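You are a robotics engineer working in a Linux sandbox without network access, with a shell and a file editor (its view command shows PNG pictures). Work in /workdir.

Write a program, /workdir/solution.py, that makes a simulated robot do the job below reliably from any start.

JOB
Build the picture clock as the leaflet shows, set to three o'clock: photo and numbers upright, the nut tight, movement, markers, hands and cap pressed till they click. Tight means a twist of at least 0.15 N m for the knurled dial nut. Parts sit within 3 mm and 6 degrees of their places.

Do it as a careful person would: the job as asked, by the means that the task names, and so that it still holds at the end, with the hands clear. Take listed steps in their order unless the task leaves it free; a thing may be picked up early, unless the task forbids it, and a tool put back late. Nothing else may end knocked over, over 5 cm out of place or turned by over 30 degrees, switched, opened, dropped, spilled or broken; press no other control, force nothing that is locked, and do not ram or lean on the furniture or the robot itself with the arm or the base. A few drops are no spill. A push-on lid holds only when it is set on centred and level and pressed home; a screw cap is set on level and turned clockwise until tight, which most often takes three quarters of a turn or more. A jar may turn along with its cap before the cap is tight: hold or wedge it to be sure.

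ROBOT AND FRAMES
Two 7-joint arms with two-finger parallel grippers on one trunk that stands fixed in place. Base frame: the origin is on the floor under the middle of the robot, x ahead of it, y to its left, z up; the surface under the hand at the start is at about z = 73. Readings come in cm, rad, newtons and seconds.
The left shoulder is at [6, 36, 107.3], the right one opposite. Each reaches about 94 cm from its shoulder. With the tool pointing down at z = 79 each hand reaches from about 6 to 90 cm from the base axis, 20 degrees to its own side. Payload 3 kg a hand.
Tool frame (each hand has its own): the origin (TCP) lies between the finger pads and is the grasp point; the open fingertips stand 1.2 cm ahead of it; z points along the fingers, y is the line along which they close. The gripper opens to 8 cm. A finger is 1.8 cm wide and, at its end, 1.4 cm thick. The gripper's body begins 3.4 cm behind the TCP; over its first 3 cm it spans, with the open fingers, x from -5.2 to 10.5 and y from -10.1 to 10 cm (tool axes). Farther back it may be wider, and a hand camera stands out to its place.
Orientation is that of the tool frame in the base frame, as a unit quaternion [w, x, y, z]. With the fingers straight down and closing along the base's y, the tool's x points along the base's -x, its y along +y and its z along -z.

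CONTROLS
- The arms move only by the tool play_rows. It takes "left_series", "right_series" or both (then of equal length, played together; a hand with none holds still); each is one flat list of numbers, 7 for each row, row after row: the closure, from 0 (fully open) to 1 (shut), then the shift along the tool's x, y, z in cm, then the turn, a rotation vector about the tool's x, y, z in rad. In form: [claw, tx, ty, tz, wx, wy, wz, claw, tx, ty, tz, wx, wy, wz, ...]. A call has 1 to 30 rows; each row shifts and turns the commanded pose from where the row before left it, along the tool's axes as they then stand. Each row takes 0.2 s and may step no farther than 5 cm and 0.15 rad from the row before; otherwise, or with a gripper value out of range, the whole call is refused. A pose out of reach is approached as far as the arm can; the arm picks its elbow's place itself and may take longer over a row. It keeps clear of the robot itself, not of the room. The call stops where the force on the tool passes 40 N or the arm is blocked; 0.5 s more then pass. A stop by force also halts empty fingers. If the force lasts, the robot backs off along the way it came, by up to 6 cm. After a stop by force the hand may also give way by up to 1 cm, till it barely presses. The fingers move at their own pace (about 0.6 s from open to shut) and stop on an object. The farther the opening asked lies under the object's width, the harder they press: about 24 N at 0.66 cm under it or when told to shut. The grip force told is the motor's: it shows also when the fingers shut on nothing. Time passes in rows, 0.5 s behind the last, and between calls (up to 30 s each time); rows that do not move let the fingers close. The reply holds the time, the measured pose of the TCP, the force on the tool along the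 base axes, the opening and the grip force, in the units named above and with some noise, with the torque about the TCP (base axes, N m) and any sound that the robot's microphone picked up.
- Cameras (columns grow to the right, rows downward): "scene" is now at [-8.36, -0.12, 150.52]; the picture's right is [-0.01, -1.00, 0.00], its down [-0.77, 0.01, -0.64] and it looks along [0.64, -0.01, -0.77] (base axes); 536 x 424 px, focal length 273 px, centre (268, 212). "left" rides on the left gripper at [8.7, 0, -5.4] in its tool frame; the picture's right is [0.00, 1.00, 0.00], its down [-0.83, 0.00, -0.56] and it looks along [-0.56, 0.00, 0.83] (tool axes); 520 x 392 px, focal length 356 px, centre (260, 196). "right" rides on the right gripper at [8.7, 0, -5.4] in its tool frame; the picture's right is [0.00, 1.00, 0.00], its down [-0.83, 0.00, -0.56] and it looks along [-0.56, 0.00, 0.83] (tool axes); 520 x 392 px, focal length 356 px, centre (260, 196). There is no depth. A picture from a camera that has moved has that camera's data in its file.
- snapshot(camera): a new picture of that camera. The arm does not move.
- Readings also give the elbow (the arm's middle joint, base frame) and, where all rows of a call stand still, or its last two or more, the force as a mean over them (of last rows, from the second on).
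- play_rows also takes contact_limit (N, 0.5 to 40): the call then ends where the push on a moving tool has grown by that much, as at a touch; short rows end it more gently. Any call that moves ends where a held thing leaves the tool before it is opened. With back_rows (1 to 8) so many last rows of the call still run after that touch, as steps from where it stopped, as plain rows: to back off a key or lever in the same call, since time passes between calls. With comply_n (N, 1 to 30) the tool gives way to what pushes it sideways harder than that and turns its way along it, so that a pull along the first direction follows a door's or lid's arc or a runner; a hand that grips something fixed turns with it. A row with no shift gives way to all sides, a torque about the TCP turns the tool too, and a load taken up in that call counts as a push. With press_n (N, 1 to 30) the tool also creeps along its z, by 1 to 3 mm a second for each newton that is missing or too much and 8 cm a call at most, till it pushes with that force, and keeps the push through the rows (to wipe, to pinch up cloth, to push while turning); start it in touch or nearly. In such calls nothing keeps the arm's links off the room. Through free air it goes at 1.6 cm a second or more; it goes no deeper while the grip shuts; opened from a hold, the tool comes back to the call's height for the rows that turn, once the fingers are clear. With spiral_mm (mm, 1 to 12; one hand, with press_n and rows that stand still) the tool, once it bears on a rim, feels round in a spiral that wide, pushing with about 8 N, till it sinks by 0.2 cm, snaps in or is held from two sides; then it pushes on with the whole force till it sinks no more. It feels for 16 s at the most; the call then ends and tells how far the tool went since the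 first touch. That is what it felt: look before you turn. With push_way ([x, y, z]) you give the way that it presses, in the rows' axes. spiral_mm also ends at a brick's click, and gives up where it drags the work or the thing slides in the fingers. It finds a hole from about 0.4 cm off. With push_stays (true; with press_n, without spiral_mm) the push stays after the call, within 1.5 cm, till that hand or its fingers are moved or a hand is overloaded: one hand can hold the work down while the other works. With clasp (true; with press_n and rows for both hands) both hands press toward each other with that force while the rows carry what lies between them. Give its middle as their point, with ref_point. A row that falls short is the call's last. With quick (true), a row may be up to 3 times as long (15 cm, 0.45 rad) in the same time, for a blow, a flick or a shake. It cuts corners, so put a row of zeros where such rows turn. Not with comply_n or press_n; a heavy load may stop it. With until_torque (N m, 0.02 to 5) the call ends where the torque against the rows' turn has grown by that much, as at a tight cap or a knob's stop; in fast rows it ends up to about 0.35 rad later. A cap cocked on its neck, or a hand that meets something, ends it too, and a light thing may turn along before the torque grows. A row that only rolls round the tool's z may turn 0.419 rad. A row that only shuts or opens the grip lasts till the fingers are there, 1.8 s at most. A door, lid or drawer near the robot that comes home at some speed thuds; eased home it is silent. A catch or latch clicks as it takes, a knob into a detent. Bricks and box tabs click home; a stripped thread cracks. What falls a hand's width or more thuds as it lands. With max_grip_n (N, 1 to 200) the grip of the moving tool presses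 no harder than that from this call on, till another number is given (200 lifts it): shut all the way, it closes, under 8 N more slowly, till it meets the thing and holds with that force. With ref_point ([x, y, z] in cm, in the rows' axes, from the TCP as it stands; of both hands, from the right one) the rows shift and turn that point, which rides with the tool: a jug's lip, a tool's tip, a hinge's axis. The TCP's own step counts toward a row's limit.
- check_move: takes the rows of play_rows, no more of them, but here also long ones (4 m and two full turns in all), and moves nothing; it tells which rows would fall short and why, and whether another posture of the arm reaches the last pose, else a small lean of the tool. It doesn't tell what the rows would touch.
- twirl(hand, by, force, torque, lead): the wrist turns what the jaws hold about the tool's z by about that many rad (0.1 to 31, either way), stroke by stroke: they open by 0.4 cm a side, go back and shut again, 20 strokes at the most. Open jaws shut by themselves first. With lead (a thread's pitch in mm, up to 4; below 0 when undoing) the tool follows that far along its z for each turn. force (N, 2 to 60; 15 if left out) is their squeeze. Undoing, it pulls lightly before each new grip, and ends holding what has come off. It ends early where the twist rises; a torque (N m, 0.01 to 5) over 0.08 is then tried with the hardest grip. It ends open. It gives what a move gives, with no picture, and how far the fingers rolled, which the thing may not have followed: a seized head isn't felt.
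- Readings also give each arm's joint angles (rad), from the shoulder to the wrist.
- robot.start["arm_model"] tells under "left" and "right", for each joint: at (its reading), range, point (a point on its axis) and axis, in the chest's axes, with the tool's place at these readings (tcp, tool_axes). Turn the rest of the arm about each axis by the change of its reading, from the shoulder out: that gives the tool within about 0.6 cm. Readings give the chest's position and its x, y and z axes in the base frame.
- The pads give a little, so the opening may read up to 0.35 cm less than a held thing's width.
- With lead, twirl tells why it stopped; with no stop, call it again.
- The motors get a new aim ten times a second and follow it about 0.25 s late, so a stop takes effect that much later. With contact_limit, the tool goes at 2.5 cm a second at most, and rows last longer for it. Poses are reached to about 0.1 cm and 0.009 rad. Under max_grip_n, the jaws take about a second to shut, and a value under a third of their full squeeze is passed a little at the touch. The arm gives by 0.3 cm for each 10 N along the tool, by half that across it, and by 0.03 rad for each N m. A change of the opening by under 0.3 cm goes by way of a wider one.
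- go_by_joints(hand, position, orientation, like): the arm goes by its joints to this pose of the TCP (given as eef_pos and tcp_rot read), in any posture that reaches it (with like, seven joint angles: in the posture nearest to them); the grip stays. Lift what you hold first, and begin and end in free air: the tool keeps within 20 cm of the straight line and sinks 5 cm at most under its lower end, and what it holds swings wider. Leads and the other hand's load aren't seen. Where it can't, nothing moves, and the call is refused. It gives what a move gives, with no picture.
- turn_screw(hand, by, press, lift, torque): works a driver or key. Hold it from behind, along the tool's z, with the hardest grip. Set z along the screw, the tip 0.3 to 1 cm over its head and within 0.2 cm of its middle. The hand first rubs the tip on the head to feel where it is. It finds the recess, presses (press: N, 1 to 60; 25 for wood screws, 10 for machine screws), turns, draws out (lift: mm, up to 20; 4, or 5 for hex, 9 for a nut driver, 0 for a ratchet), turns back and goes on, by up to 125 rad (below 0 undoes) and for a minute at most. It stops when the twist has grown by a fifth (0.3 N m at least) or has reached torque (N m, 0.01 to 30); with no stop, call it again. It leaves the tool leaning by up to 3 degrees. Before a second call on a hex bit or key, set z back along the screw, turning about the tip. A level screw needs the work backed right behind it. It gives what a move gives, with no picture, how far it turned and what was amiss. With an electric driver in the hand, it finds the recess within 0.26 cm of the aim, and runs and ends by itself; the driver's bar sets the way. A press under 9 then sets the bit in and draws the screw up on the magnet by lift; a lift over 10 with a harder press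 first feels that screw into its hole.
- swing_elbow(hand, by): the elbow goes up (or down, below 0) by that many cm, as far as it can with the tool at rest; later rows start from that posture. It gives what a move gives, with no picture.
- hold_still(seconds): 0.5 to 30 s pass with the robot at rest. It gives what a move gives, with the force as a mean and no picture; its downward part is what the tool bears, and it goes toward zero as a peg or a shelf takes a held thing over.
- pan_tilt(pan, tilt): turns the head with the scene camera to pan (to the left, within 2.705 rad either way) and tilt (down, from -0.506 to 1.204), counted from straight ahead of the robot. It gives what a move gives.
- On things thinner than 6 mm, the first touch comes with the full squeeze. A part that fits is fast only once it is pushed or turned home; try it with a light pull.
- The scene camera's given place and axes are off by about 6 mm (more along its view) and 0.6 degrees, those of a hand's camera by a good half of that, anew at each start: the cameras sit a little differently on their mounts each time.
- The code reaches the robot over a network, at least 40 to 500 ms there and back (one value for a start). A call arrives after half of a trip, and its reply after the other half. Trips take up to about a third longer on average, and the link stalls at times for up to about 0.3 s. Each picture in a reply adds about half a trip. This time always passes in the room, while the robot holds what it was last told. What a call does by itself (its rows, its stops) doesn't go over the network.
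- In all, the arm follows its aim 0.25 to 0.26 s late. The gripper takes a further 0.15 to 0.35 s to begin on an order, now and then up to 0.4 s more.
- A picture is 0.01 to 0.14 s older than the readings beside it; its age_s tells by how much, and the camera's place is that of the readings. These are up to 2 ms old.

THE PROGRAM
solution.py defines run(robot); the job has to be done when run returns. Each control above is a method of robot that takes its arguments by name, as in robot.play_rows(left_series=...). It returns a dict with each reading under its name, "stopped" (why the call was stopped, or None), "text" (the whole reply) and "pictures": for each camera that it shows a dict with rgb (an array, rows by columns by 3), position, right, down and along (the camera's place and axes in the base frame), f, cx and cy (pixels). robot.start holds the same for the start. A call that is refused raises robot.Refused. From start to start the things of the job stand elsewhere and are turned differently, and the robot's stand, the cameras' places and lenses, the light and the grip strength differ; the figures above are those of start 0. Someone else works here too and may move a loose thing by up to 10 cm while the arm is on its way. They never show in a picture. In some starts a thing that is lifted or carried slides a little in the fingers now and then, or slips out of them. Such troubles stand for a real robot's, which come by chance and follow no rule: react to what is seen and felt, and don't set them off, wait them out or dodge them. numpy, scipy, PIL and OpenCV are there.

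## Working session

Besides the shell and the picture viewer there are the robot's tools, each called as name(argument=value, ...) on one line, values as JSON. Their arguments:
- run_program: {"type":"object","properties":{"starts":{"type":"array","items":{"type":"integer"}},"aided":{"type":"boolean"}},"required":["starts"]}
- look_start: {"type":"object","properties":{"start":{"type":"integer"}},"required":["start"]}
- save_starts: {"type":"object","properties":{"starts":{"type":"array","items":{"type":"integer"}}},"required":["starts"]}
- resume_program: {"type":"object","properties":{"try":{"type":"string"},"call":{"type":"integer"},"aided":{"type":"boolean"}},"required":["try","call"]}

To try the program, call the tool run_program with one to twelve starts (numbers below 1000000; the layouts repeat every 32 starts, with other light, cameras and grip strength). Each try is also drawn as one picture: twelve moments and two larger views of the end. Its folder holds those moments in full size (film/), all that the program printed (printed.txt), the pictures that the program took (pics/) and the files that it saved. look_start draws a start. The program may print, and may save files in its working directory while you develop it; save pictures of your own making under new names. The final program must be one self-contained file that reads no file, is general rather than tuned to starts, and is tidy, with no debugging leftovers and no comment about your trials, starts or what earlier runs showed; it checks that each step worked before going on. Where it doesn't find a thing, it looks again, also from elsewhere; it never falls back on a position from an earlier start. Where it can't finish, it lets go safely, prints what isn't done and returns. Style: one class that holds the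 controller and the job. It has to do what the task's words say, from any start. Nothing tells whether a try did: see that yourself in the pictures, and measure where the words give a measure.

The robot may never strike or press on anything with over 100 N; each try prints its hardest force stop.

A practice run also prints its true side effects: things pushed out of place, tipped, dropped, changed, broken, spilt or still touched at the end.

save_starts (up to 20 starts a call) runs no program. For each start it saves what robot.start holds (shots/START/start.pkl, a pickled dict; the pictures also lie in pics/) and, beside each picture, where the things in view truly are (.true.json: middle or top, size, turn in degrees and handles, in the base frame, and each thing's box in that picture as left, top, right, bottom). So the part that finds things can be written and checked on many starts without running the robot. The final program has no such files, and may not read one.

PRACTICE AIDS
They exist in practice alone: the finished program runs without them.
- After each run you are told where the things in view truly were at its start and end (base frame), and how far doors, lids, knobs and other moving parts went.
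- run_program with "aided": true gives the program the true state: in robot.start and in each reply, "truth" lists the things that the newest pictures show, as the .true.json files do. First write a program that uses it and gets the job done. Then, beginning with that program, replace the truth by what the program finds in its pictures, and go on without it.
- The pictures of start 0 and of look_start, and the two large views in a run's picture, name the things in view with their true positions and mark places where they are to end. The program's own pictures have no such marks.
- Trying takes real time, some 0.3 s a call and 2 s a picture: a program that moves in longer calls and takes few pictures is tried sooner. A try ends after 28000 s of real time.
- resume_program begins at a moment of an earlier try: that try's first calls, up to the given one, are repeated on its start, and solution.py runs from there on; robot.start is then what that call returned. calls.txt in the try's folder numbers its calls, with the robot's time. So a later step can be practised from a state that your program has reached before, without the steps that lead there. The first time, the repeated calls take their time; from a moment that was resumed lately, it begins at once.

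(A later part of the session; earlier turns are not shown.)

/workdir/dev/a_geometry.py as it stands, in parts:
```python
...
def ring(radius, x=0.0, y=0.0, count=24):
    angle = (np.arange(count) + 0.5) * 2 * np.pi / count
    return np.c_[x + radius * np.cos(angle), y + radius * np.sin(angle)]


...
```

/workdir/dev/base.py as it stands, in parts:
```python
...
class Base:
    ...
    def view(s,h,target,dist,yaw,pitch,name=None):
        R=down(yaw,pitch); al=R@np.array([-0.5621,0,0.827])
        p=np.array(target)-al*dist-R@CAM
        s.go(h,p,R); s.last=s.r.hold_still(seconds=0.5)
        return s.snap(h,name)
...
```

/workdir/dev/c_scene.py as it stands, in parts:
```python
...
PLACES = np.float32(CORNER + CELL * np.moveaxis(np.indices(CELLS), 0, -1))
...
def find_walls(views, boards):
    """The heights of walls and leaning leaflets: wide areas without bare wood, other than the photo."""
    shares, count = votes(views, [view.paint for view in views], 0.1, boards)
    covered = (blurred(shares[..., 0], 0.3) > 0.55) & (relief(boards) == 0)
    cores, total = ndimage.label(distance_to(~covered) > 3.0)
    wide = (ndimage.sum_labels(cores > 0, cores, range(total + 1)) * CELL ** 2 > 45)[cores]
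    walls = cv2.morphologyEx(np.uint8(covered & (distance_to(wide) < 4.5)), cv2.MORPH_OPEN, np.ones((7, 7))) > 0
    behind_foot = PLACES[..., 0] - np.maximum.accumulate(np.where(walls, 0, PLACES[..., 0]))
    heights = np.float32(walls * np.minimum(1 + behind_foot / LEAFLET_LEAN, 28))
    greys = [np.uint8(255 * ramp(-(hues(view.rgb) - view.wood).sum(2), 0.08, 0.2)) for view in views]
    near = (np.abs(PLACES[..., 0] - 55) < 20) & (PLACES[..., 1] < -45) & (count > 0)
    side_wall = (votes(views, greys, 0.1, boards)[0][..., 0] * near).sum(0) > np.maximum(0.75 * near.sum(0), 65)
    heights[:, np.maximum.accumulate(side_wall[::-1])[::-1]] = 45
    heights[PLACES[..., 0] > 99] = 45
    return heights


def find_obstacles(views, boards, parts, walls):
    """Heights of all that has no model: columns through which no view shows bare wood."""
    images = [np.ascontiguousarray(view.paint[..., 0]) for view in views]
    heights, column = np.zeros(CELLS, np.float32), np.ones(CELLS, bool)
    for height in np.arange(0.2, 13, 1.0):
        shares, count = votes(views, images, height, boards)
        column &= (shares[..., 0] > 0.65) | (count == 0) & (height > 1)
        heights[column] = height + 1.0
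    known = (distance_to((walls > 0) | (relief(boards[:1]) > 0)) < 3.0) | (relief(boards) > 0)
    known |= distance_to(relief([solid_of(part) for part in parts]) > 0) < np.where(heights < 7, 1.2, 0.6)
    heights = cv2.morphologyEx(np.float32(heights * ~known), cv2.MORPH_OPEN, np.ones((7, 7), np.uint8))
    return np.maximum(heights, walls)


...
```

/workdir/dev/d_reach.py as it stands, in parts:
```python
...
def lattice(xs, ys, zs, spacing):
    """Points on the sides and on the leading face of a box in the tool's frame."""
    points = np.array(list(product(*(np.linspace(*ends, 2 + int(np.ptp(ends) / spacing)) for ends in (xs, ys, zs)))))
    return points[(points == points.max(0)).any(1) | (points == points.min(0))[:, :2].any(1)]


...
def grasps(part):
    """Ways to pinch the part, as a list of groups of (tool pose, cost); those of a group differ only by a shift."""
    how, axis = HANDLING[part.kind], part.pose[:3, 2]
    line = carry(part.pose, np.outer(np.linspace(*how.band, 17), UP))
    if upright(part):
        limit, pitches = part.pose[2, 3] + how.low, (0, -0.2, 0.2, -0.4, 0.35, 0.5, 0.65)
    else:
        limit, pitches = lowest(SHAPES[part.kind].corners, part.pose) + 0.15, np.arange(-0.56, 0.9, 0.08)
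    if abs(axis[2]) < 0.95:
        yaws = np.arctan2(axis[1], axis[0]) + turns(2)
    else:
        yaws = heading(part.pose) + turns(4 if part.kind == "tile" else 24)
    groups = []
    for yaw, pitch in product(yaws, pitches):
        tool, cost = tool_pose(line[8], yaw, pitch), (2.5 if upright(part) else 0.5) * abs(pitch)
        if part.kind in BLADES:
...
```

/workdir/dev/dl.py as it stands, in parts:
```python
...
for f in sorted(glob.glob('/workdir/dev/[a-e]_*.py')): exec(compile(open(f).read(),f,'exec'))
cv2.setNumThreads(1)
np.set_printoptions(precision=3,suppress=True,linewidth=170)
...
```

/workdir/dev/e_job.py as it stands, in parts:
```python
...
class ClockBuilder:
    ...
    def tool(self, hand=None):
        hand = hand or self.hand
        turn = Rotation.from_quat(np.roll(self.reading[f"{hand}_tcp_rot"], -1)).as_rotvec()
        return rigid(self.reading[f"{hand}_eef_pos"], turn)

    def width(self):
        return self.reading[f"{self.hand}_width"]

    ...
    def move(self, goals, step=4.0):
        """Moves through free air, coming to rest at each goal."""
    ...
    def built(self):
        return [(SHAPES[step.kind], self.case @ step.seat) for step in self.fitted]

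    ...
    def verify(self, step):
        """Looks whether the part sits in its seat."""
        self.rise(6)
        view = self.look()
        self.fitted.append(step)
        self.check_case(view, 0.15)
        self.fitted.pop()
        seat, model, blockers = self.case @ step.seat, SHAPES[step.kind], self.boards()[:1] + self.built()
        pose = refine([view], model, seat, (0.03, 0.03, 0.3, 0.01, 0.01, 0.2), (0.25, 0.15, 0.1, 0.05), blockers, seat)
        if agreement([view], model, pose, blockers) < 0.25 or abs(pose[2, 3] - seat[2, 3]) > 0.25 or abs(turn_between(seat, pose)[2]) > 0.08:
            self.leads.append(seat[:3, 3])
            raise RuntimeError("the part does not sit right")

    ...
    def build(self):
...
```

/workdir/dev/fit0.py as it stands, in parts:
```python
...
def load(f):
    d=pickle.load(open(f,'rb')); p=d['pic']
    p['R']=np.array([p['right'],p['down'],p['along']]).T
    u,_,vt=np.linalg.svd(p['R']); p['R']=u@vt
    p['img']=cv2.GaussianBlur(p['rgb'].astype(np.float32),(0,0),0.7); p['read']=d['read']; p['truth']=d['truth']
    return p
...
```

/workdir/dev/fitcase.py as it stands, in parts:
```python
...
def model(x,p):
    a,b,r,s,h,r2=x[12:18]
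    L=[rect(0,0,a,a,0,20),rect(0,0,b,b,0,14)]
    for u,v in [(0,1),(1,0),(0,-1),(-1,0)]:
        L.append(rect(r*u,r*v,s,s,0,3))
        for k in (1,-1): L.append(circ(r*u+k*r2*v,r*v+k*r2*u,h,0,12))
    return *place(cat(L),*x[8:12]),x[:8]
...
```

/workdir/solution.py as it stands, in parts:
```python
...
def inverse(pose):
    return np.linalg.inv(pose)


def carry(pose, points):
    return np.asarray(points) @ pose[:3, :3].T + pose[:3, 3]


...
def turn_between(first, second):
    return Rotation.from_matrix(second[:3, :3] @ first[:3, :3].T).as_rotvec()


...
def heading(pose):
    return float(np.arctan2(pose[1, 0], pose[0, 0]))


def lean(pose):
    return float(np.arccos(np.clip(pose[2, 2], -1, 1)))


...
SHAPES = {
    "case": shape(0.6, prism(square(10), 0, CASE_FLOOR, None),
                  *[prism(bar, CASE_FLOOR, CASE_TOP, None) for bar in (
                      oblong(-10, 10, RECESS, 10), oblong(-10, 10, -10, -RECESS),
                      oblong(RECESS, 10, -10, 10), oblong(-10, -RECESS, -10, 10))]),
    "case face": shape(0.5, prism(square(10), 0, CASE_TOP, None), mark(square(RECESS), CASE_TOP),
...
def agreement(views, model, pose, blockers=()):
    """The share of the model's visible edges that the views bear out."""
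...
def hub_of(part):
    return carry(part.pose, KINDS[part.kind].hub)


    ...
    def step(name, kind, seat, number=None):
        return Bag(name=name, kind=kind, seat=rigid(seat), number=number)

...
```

View /workdir/v/a.png

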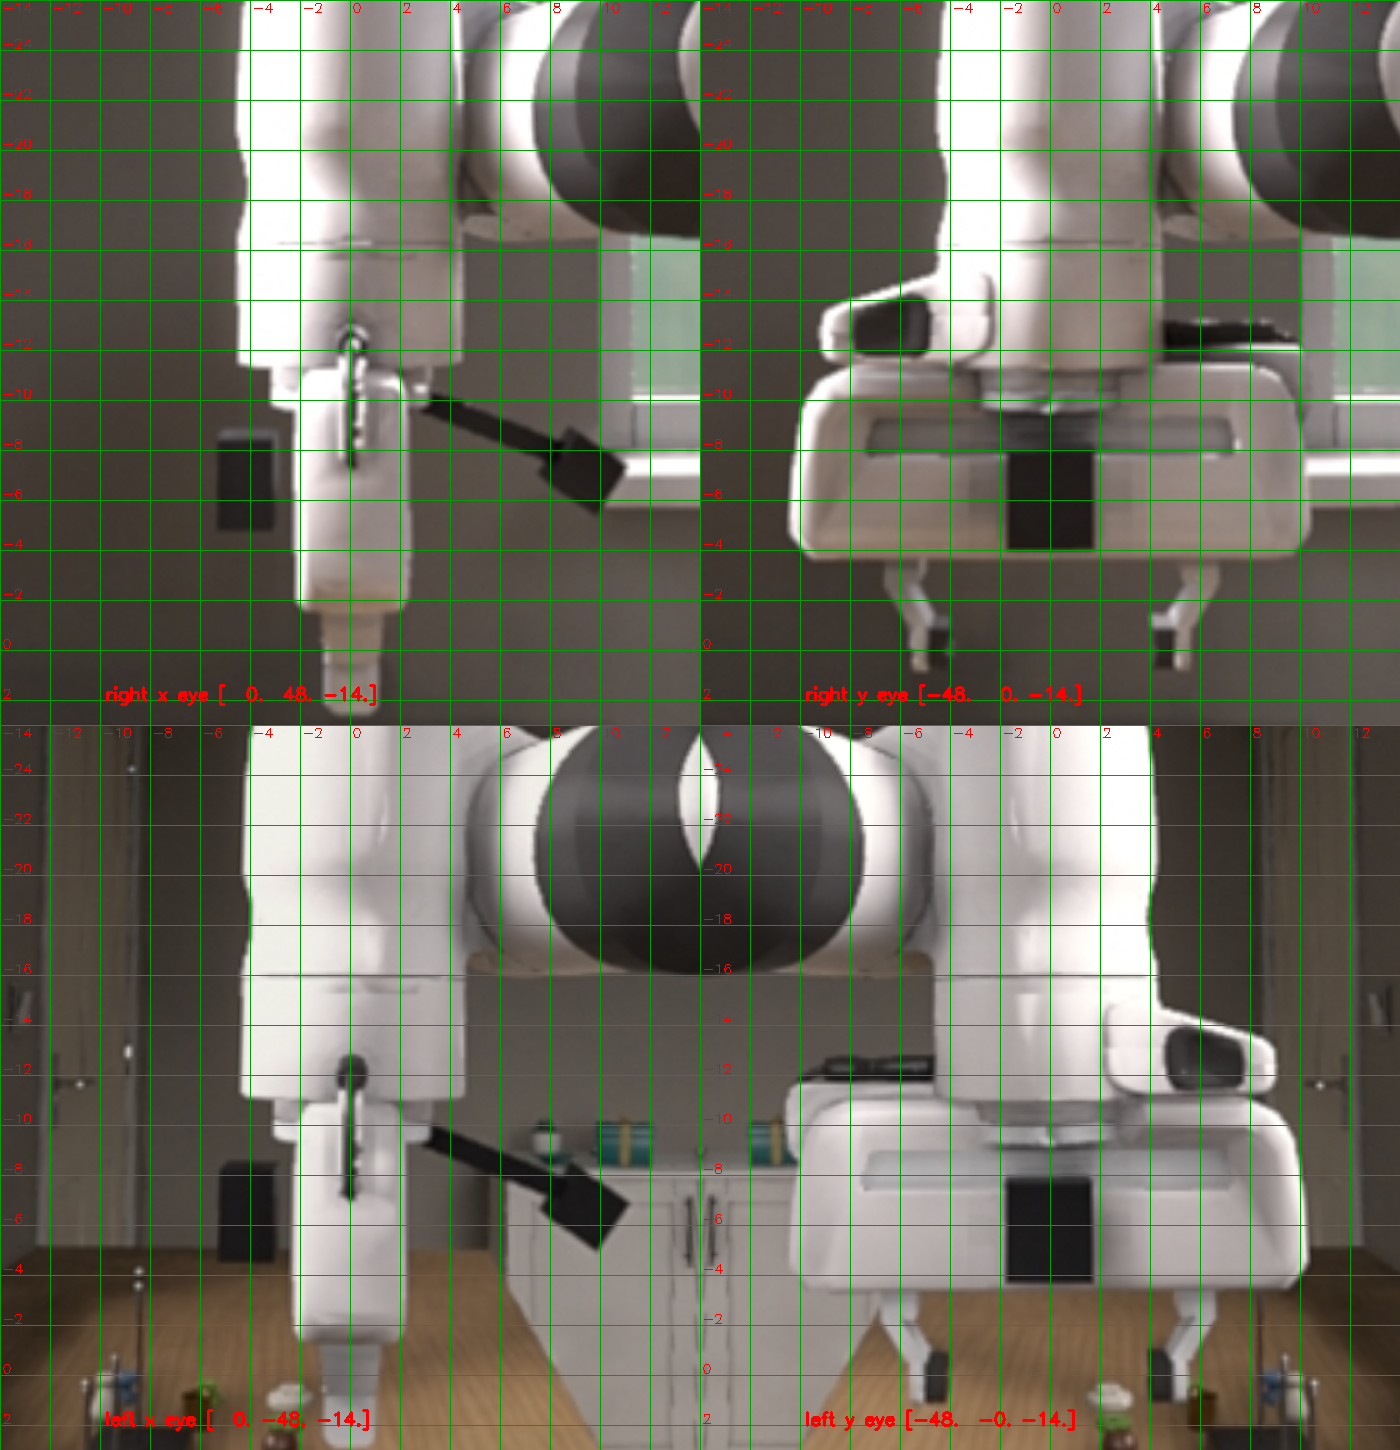

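```bash
cd /workdir; python - <<'E'
import re
p='dev/d_reach.py'; s=open(p).read()
a=s.index('BODY = '); b=s.index('WRIST = ')
s=s[:a]+'''BODY = np.vstack([lattice((-2.1, 2.1), (-10.2, 10.2), (-4.6, -3.4), 1.3), lattice((-2.2, 2.2), (-10.2, 10.2), (-13, -6), 2.3),
                  lattice((-5.2, -2), (-1.6, 1.6), (-8.5, -4.5), 1.3), lattice((3, 11), (-1.5, 1.5), (-8.3, -4.9), 1.4),
                  *[np.c_[ring(4.6, count=14), np.full(14, z)] for z in (-11, -14, -17, -20, -23, -27)]])
'''+s[b:]
s=s.replace("(0, -0.2, 0.2, -0.4, 0.35, 0.5, 0.65)","(0, -0.2, 0.2, -0.35, 0.35, -0.5, 0.5, -0.65, -0.8)")
s=s.replace("np.arange(-0.56, 0.9, 0.08)","np.arange(-0.88, 0.6, 0.08)")
open(p,'w').write(s)
p='dev/c_scene.py'; s=open(p).read()
s=s.replace("heights[PLACES[..., 0] > 99] = 45","heights[PLACES[..., 0] > 101.5] = 45")
s=s.replace("    return np.maximum(heights, walls)\n","    return np.maximum(cv2.dilate(heights, np.ones((3, 3), np.uint8)), walls)\n")
open(p,'w').write(s)
E
rm v/st*.pkl; (timeout 550 python dev/q10.py 32 33 35 41 58 59 > v/o1.txt 2>&1 &  timeout 550 python dev/q10.py 42 43 49 54 56 61 > v/o2.txt 2>&1; wait); cat v/o1.txt v/o2.txt
```

```text
32 39 51 movnt:r0.0 photo:r0.4 nutut:r0.1 til9:l5.4(37,37) til6:l1.1 til3:l0.0 til12:l0.2 stu1:l1.0 stu2:l2.3(-11,-11) stu3:l0.3 stu4:r1.6 stu5:l0.6 stu6:l0.9 stu7:l0.1 stu8:l0.1 hound:r0.6 minnd:r0.0 capap:r0.0
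33 49 46 movnt:r0.0 photo:r0.4 nutut:r0.1 til9:r0.3 til6:r0.0 til3:r0.1 til12:r0.6 stu1:r0.1 stu2:r1.0 stu3:r0.5 stu4:r0.1 stu5:l2.2>0>r0.5 stu6:l1.0 stu7:l1.4(-11,-11) stud 8:none hound:r0.9 minnd:r0.8 capap:r2.3(-20,-20)
35 29 43 movnt:r0.3 photo:r1.2(-11,-11) nutut:r0.1 til9:r0.1 til6:r0.3 til3:r0.6 til12:l4.9(37,37)>0>r0.2 stu1:r2.4(-11,-11) stu2:r0.1 stu3:r0.5 stu4:l3.3(-20,-20) stu5:r0.6 stu6:l0.5 stu7:r0.7 stud 8:none hound:r0.5 minnd:r0.4 capap:r3.1(11,11)
41 33 47 movnt:r0.0 photo:r0.4 nutut:r0.1 til9:r0.0 til6:r2.7(-20,-20) til3:l2.7(20,20)>0>r0.0 til12:r1.9 stu1:r0.1 stu2:r0.1 stu3:r0.5 stu4:r0.1 stu5:r0.3 stu6:l0.7 stu7:l3.4(29,29) stu8:l1.1 hound:r6.1(-29,-29) minnd:r0.2 capap:r0.0
58 29 38 movnt:r0.5 photo:r0.4 nut:none til9:r0.8 til6:l2.1>0>r0.0 til3:FAIL til12:r0.1 stu1:r0.1 stu2:r0.1 stu3:r0.1 stu4:r0.5 stu5:r0.1 stu6:r3.3(-11,-11) stu7:r0.1 stu8:r1.7(37,-26)>0>r0.1 hound:r0.4 minnd:r0.4 capap:r0.0
59 27 64 movnt:r0.0 photo:r0.4 nutut:r0.1 til9:l0.0 til6:r0.1 til3:l2.2>0>r0.0 til12:l0.6 stu1:r0.1 stu2:r0.1 stu3:l0.2 stu4:r1.0 stu5:l0.1 stu6:l0.9 stu7:l0.5 stu8:l8.7(-28,47)>106>r5.5(9,-26)>54>l1.9(-18,45)>0>r0.1 hound:r2.8>0>r0.0 minnd:r0.7 capap:r0.0
42 35 49 movnt:r0.1 photo:r0.4 nutut:r0.1 til9:l1.2 til6:r0.2 til3:l5.5(9,49)>9>l0.0 til12:l1.9(11,11) stu1:l0.1 stu2:l0.1 stu3:l0.1 stu4:l0.5 stu5:l0.1 stu6:l0.5 stu7:l0.4 stud 8:none hound:r0.7 minnd:r0.3 capap:r0.1
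43 31 54 movnt:r0.6 photo:r1.6>0>r0.4 nutut:r0.1 til9:r0.3 til6:l2.1>0>r0.0 til3:r5.5(37,37)>0>r0.0 til12:r0.8 stu1:r0.1 stu2:r0.1 stu3:r0.5 stu4:r0.1 stu5:r0.5 stu6:r0.3 stu7:l3.0>0>r0.1 stud 8:none hound:r0.4 minnd:r0.2 capap:r2.2(-20,-20)
49 31 56 movnt:r1.1(20,20) photo:r1.9>0>r0.4 nutut:r0.1 til9:l0.3 til6:l0.0 til3:FAIL til12:r0.1 stu1:r0.1 stu2:l0.4 stu3:l1.4(-11,-11) stu4:l0.2 stu5:l0.5 stu6:l0.1 stu7:l0.5 stu8:l2.7(11,11) hound:FAIL minnd:r0.3 capap:r0.0
54 31 50 movnt:r0.0 photo:r0.4 nutut:r0.1 til9:l0.6 til6:l4.6(29,29)>0>r0.1 til3:l2.5(-5,44)>0>r0.1 til12:l0.2 stu1:r0.1 stu2:r0.1 stu3:r0.1 stu4:l0.8 stu5:l0.1 stu6:l0.1 stu7:l0.1 stud 8:none hound:FAIL minnd:r0.5 capap:r0.0
56 31 55 movnt:r0.0 photo:l0.4 nutut:r0.1 til9:l0.3 til6:l0.5 til3:l2.2>0>r0.3 til12:FAIL stu1:r0.2 stu2:l2.1(-11,-11) stu3:r0.8 stu4:l0.3 stu5:l0.6 stu6:l3.1(37,37) stu7:l3.4(-29,-29) stu8:l8.6(-28,47)>106>r5.5(9,-26)>54>l1.9(-28,36)>0>l0.1 hound:r0.0 minnd:r0.7 capap:r0.0
61 25 41 movnt:r0.0 photo:r0.4 nutut:r0.1 til9:r0.4 til6:l0.1 til3:l9.6(-28,52)>100>l5.6(18,-17)>54>r1.5(-23,26)>0>r0.0 til12:l1.3(-11,-11) stu1:r0.1 stu2:r0.4 stu3:r0.2 stu4:l1.8>0>r0.5 stu5:l0.1 stu6:l0.7 stu7:l0.1 stud 8:none hound:r0.7 minnd:r0.2 capap:r0.0
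```

```bash
cd /workdir; ls runs/017_start9 runs/017_start9/pics; cat runs/017_start9/calls.txt | head -12; cat runs/017_start9/pics/*left.json | head -30; df -h /workdir | tail -1; nproc; free -g
```

```text
runs/017_start9:
calls.txt
film
film.png
hand.pkl
pics
printed.txt
solution.py

runs/017_start9/pics:
000_left.json
000_left.png
000_right.json
000_right.png
000_scene.json
000_scene.png
006_left.json
006_left.png
008_left.json
008_left.png
011_left.json
011_left.png
013_left.json
013_left.png
023_right.json
023_right.png
025_right.json
025_right.png
028_right.json
028_right.png
030_right.json
030_right.png
1 2.2 s play_rows
2 4.0 s play_rows
3 8.3 s play_rows
4 9.3 s play_rows
5 9.4 s snapshot
6 11.5 s play_rows
7 11.6 s snapshot
8 13.7 s play_rows
9 13.8 s snapshot
10 15.8 s play_rows
11 16.0 s snapshot
12 20.2 s play_rows
{"position": [56.41, 22.7, 104.47], "right": [-0.0011, 1.0, -0.0006], "down": [0.8273, 0.0012, 0.5617], "along": [0.5617, 0.0002, -0.8273], "f": 356.2, "cx": 260.0, "cy": 196.0, "age_s": 0.033}{"position": [49.88, 33.92, 114.15], "right": [1.0, 0.0005, -0.0028], "down": [0.0029, -0.2219, 0.975], "along": [-0.0001, -0.975, -0.2219], "f": 356.2, "cx": 260.0, "cy": 196.0, "age_s": 0.021}{"position": [49.88, 33.92, 114.15], "right": [1.0, 0.0004, -0.0029], "down": [0.0029, -0.2219, 0.975], "along": [-0.0001, -0.975, -0.2219], "f": 356.2, "cx": 260.0, "cy": 196.0, "age_s": 0.027}{"position": [49.88, 33.91, 114.15], "right": [1.0, 0.0004, -0.0029], "down": [0.0029, -0.2219, 0.975], "along": [-0.0001, -0.975, -0.2219], "f": 356.2, "cx": 260.0, "cy": 196.0, "age_s": 0.028}{"position": [49.89, 33.91, 114.14], "right": [1.0, 0.0004, -0.0029], "down": [0.0029, -0.2219, 0.975], "along": [-0.0002, -0.975, -0.2219], "f": 356.2, "cx": 260.0, "cy": 196.0, "age_s":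 0.034}/dev/vda        252G  2.0G   80G   3% /
2
               total        used        free      shared  buff/cache   available
Mem:               3           0           3           0           0           3
Swap:              0           0           0
```

```bash
cd /workdir; cat > dev/z_debug.py <<'E'


# ================= development wrapper =================
import pickle, time, os, traceback, copy
cv2.setNumThreads(1)
np.set_printoptions(precision=2, suppress=True, linewidth=200, legacy='1.25')
LOG = open('log.txt', 'w'); CTX = open('ctx.pkl', 'wb'); T0 = time.time()
class Proxy:
    def __init__(s, robot): s.r = robot; s.start = robot.start; s.Refused = robot.Refused; s.n = 0; s.t = 0; s.truth = None; s.last = robot.start
    def __getattr__(s, name):
        def call(**k):
            try: rep = getattr(s.r, name)(**k)
            except s.Refused as e: log('  REFUSED', name, str(e)[:200]); raise
            s.n += 1; s.t = rep.get('t', s.t); s.truth = rep.get('truth') or s.truth
            opts = {a: b for a, b in k.items() if 'series' not in a and a != 'push_way'}
            if name == 'check_move':
                if 'every row' not in rep['text']: log('  check_move', rep['text'][:200])
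            elif name != 'snapshot':
                h = B.hand or 'right'; heard = re.findall(r'heard[^\n]*', rep['text'])
                if opts or rep['stopped'] or heard or VERBOSE:
                    log('   ', name, opts, 'pos', rep[h + '_eef_pos'], 'F', rep[h + '_contact_force'], 'w', rep[h + '_width'], (rep['stopped'] or '')[:110], *heard)
                if name == 'twirl': log('     ', [l for l in rep['text'].split('\n') if 'roll' in l][:1])
            return rep
        return call
VERBOSE = False
def log(*a): print(f'{R.n:4d} {R.t:6.0f}', *a, file=LOG, flush=True)
def pp(p): return f'[{p[0,3]:.2f} {p[1,3]:.2f} {p[2,3]:.2f} h{np.degrees(heading(p)):.1f} l{np.degrees(lean(p)):.1f}]'
def tp(p): return f'[{p[0,3]:.2f} {p[1,3]:.2f} {p[2,3]:.2f} y{np.degrees(np.arctan2(-p[0,1],p[1,1])):.0f} p{np.degrees(np.arcsin(p[2,0])):.0f}]'
def dp(a, b): return f'd{b[:3,3]-a[:3,3]} r{np.degrees(turn_between(a,b))}'
def pt(p): return f'{p.kind}{"" if p.number is None else p.number}{pp(p.pose)} m{p.merit:.2f}'
def true_near(at):
    ts = [t for t in R.truth or [] if 'case' not in t['name'] and 'rack' not in t['name']]
    if not ts: return ''
    t = min(ts, key=lambda t: np.linalg.norm(np.array(t['centre']) - at)); return f"TRUE {t['name']} {t['centre']} y{t.get('yaw')} t{t.get('tilt')}"
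def state(s): return {k: v for k, v in vars(s).items() if k not in ('robot', 'reading', 'walls', 'obstacles', 'stage')}
class Debug(ClockBuilder):
    stage = ''
    def look(s):
        v = super().look()
        pickle.dump(dict(n=R.n, stage=s.stage, hand=v.hand, width=v.width, told=v.told, f=v.f, state=state(s)), CTX); CTX.flush(); return v
    def survey(s):
        s.stage = 'survey'; log('SURVEY'); t = time.process_time(); super().survey()
        log('  case', pp(s.case), 'rack', pp(s.rack), 'cpu', round(time.process_time() - t))
        for p in s.loose: log('   ', pt(p))
        pickle.dump((np.float16(s.walls), np.float16(s.obstacles)), open(f'maps{R.n}.pkl', 'wb'))
    def search(s, place):
        s.stage = 'search'; old = list(s.loose); log('  search', place); super().search(place)
        log('    new', [pt(p) for p in s.loose if not any(p is o for o in old)], 'gone', [pt(o) for o in old if not any(p is o for p in s.loose)])
    def attempt(s, step):
        log('STEP', step.name, f'real {time.time()-T0:.0f} cpu {time.process_time():.0f}'); pickle.dump(state(s), open(f'st/{R.n}.pkl', 'wb'))
        return super().attempt(step)
    def choose(s, step):
        p, m = super().choose(step); log('  choose', pt(p), m.hand, 'final' if m.final else 'aside', f'cost {m.cost:.1f} open {m.opening:.1f}', tp(p.pose @ m.hold), '->', tp(m.end @ m.hold)); return p, m
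    def inspect(s, part, move):
        s.stage = 'inspect'; a = part.pose; ok = None
        try: ok = super().inspect(part, move); return ok
        finally: log('  inspect', ok, pt(part), dp(a, part.pose), true_near(hub_of(part)))
    def pick(s, part, move):
        s.stage = 'pick'; g = part.pose @ move.hold; super().pick(part, move); log('  picked w', s.width())
    def check_hold(s, view):
        a = s.held.pose; r = super().check_hold(view); m = SHAPES[s.held.part.kind]; p = view.tool @ s.held.pose
        log('  hold', dp(a, s.held.pose), f'agr {agreement([view], m, view.tool @ a):.2f}->{agreement([view], m, p):.2f}', 'mid', carry(p, m.middle), pp(p), true_near(carry(p, m.middle))); return r
    def check_case(s, view, *a):
        b = s.case
        try: return super().check_case(view, *a)
        finally: log('  case', pp(s.case), dp(b, s.case)[:22], f"agr {agreement([view], SHAPES['case face'], s.case, s.built()):.2f}")
    def insert(s, *a): s.stage = 'insert'; return super().insert(*a)
    def lay(s, end): s.stage = 'lay'; log('  lay', pp(end)); return super().lay(end)
    def push_home(s, step):
        ok = super().push_home(step); log('  home', ok, pp(inverse(s.case) @ s.tool() @ s.held.pose), 'seat', pp(step.seat)); return ok
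    def verify(s, step):
        s.stage = 'verify'; return super().verify(step)
    def free_hand(s): s.stage = 'free'; log('FREE'); return super().free_hand()
_print = print
def print(*a, **k):
    if not k: _print(f'{R.n:4d} {R.t:6.0f} !!', *a, file=LOG, flush=True)
    _print(*a, **k)
RESUME = None
def run(robot):
    global R, B
    os.makedirs('st', exist_ok=True); R = Proxy(robot); B = Debug(R)
    try:
        if RESUME:
            d, n = RESUME; d = '/workdir/runs/' + d; R.n = n; vars(B).update(pickle.load(open(f'{d}/st/{n}.pkl', 'rb')))
            f = max((int(f[4:-4]) for f in os.listdir(d) if f.startswith('maps') and int(f[4:-4]) <= n))
            B.walls, B.obstacles = map(np.float32, pickle.load(open(f'{d}/maps{f}.pkl', 'rb')))
            pickle.dump((np.float16(B.walls), np.float16(B.obstacles)), open(f'maps{n}.pkl', 'wb'))
            if 'left_eef_pos' not in B.reading: B.reading = R.hold_still(seconds=0.5)
        B.build()
    except Exception:
        log(traceback.format_exc()); _print(traceback.format_exc()[-600:])
    log('END', f'real {time.time()-T0:.0f} cpu {time.process_time():.0f}')
E
python - <<'E'
p='/workdir/dev/e_job.py'; s=open(p).read()
s=s.replace("""        if agreement([view], model, pose, blockers) < 0.25 or""","""        log('  verify', dp(seat, pose), round(agreement([view], model, pose, blockers), 2), true_near(carry(seat, model.middle)))  #DBG
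        if agreement([view], model, pose, blockers) < 0.25 or""")
open(p,'w').write(s)
E
cat > mk.sh <<'E'
#!/bin/bash
# mk.sh [dev [run call] | final]
cd /workdir
if [ "$1" = final ]; then cat dev/[a-e]_*.py | grep -v '#DBG' > solution.py
else cat dev/[a-e]_*.py dev/z_debug.py > solution.py
 [ -n "$2" ] && sed -i "s/^RESUME = None/RESUME = ('$2', $3)/" solution.py
fi
python -c "import ast;ast.parse(open('/workdir/solution.py').read())"; wc -l solution.py
E
chmod +x mk.sh; ./mk.sh dev; sed -i 's/^cv2.setNumThreads(1)/cv2.setNumThreads(1)\nlog=dp=true_near=pp=tp=pt=lambda *a: ""/' dev/dl.py
```

```text
1566 solution.py
```

run_program(starts=[32,34], aided=true)

```text
start 32: the program ran to its end; ended at 724 s after 161 calls; force stops 1, the hardest at 40 N; side effects: none; picture: runs/018_start32/film.png
truly, at the start (base frame, cm): square clock case middle [65.3, -3.7, 74.8], turned 97.0 degrees; lake photo dial middle [79.2, -43.1, 73.7], turned 27.0 degrees; clock movement middle [73.4, -24.0, 76.1], turned 45.0 degrees; knurled dial nut middle [52.1, -32.9, 73.4], turned 45.0 degrees; number twelve tile middle [76.4, 20.7, 73.8], turned 66.0 degrees; number three tile middle [47.8, 17.7, 73.8], turned 157.0 degrees; number six tile middle [49.8, 8.1, 73.8], turned -4.0 degrees; number nine tile middle [71.4, 23.8, 73.8], turned -58.0 degrees; round hour stud middle [75.3, 11.2, 73.8], turned -85.0 degrees; round hour stud middle [80.1, 33.6, 73.8], turned -132.0 degrees; round hour stud middle [82.3, 23.0, 73.8], turned -112.0 degrees; round hour stud middle [71.6, 10.5, 73.8], turned 77.0 degrees; short hour hand middle [63.6, -27.4, 73.4], turned -112.0 degrees; long minute hand middle [40.6, -29.5, 73.4], turned 135.0 degrees; domed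 center cap middle [58.4, -35.9, 73.6], turned 178.0 degrees; marker rack middle [61.0, 22.5, 73.8], turned -90.0 degrees
truly, at the end (base frame, cm): square clock case middle [65.1, -3.6, 74.8], turned 90.0 degrees; lake photo dial middle [66.4, -3.6, 76.0], turned 90.0 degrees; clock movement middle [67.1, -3.6, 76.7], turned 90.0 degrees; knurled dial nut middle [66.4, -3.6, 77.1], turned -31.0 degrees; number twelve tile middle [76.4, 20.7, 73.8], turned 66.0 degrees; number three tile middle [47.8, 17.7, 73.8], turned 157.0 degrees; number six tile middle [49.8, 8.1, 73.8], turned -4.0 degrees; number nine tile middle [71.4, 23.8, 73.8], turned -58.0 degrees; round hour stud middle [42.7, 19.6, 73.8], turned 0.0 degrees; round hour stud middle [46.7, 33.2, 73.8], turned 121.0 degrees; long minute hand middle [40.6, -29.5, 73.4], turned 135.0 degrees; picture clock leaflet middle [89.8, -6.3, 86.3], turned -90.0 degrees; marker rack middle [61.0, 22.5, 73.8], turned -90.0 degrees; candle cup middle [52.0, 39.5, 74.7], turned -90.0 degrees; short candle middle [61.0, 39.5, 77.4], turned -90.0 degrees; round foot middle [52.0, 47.5, 73.9], turned -90.0 degrees
Setback: the nut would not tighten
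(s): s.stage = 'free'; log('FREE'); return super().free_hand()
                                                            ~~~~~~~~~~~~~~~~~^^
  File "solution.py", line 1435, in free_hand
    self.rise(max(1.0, TABLE + 11 - self.tool()[2, 3]))
    ~~~~~~~~~^^^^^^^^^^^^^^^^^^^^^^^^^^^^^^^^^^^^^^^^^^
  File "solution.py", line 1054, in rise
    self.move([raised(self.tool(), min(by, 1.5)), raised(self.tool(), by)][by <= 1.5:], 1.5)
              ~~~~~~~~~~~~~~~~~~~~~~~~~~~~~~~~~~~~~~~~~~~~~~~~~~~~~~~~~~~~^^^^^^^^^^^^
TypeError: slice indices must be integers or None or have an __index__ method

start 34: the program ran to its end; ended at 206 s after 122 calls; force stops 0; side effects: pc nut is still touched; picture: runs/018_start34/film.png
truly, at the start (base frame, cm): square clock case middle [69.3, -3.0, 74.8], turned -90.0 degrees; lake photo dial middle [53.3, -22.9, 73.7], turned -71.0 degrees; clock movement middle [88.1, -40.5, 76.1], turned 3.0 degrees; knurled dial nut middle [78.3, -21.3, 73.4], turned 69.0 degrees; number twelve tile middle [65.4, 9.8, 73.9], turned 26.0 degrees; number three tile middle [41.9, 10.1, 73.8], turned 24.0 degrees; number six tile middle [47.8, 16.5, 73.8], turned 150.0 degrees; number nine tile middle [79.7, 16.2, 73.8], turned 164.0 degrees; round hour stud middle [78.1, 23.6, 73.8], turned 159.0 degrees; round hour stud middle [55.8, 32.5, 73.8], turned 1.0 degrees; round hour stud middle [77.2, 12.1, 73.8], turned 170.0 degrees; round hour stud middle [71.4, 36.5, 73.8], turned -99.0 degrees; round hour stud middle [87.8, 30.0, 73.8], turned 105.0 degrees; short hour hand middle [73.9, -31.1, 73.4], turned -56.0 degrees; long minute hand middle [62.5, -36.7, 73.4], turned -106.0 degrees; domed center cap middle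 [73.4, -18.4, 73.6], turned -176.0 degrees
truly, at the end (base frame, cm): square clock case middle [69.4, -2.8, 74.8], turned -89.0 degrees; lake photo dial middle [68.1, -2.8, 76.0], turned -89.0 degrees; clock movement middle [67.4, -2.8, 76.7], turned -89.0 degrees; knurled dial nut middle [68.1, -2.8, 81.0], turned 99.0 degrees; number twelve tile middle [65.4, 9.8, 73.9], turned 26.0 degrees; number three tile middle [41.9, 10.1, 73.8], turned 24.0 degrees; number six tile middle [47.8, 16.5, 73.8], turned 150.0 degrees; number nine tile middle [79.7, 16.2, 73.8], turned 164.0 degrees; round hour stud middle [55.8, 32.5, 73.8], turned 1.0 degrees; round hour stud middle [77.2, 12.1, 73.8], turned 170.0 degrees; round hour stud middle [47.7, 21.3, 73.8], turned -23.0 degrees; round hour stud middle [44.7, 25.8, 73.8], turned -56.0 degrees; round hour stud middle [71.4, 36.5, 73.8], turned -99.0 degrees; long minute hand middle [62.5, -36.7, 73.4], turned -106.0 degrees; picture clock leaflet middle [94.6, 0.2, 86.3], turned -90.0 degrees; marker rack middle [66.0, 22.5, 73.8], turned -90.0 degrees
Setback: the part has shifted too far in the fingers
(s): s.stage = 'free'; log('FREE'); return super().free_hand()
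                                                            ~~~~~~~~~~~~~~~~~^^
  File "solution.py", line 1435, in free_hand
    self.rise(max(1.0, TABLE + 11 - self.tool()[2, 3]))
    ~~~~~~~~~^^^^^^^^^^^^^^^^^^^^^^^^^^^^^^^^^^^^^^^^^^
  File "solution.py", line 1054, in rise
    self.move([raised(self.tool(), min(by, 1.5)), raised(self.tool(), by)][by <= 1.5:], 1.5)
              ~~~~~~~~~~~~~~~~~~~~~~~~~~~~~~~~~~~~~~~~~~~~~~~~~~~~~~~~~~~~^^^^^^^^^^^^
TypeError: slice indices must be integers or None or have an __index__ method
```

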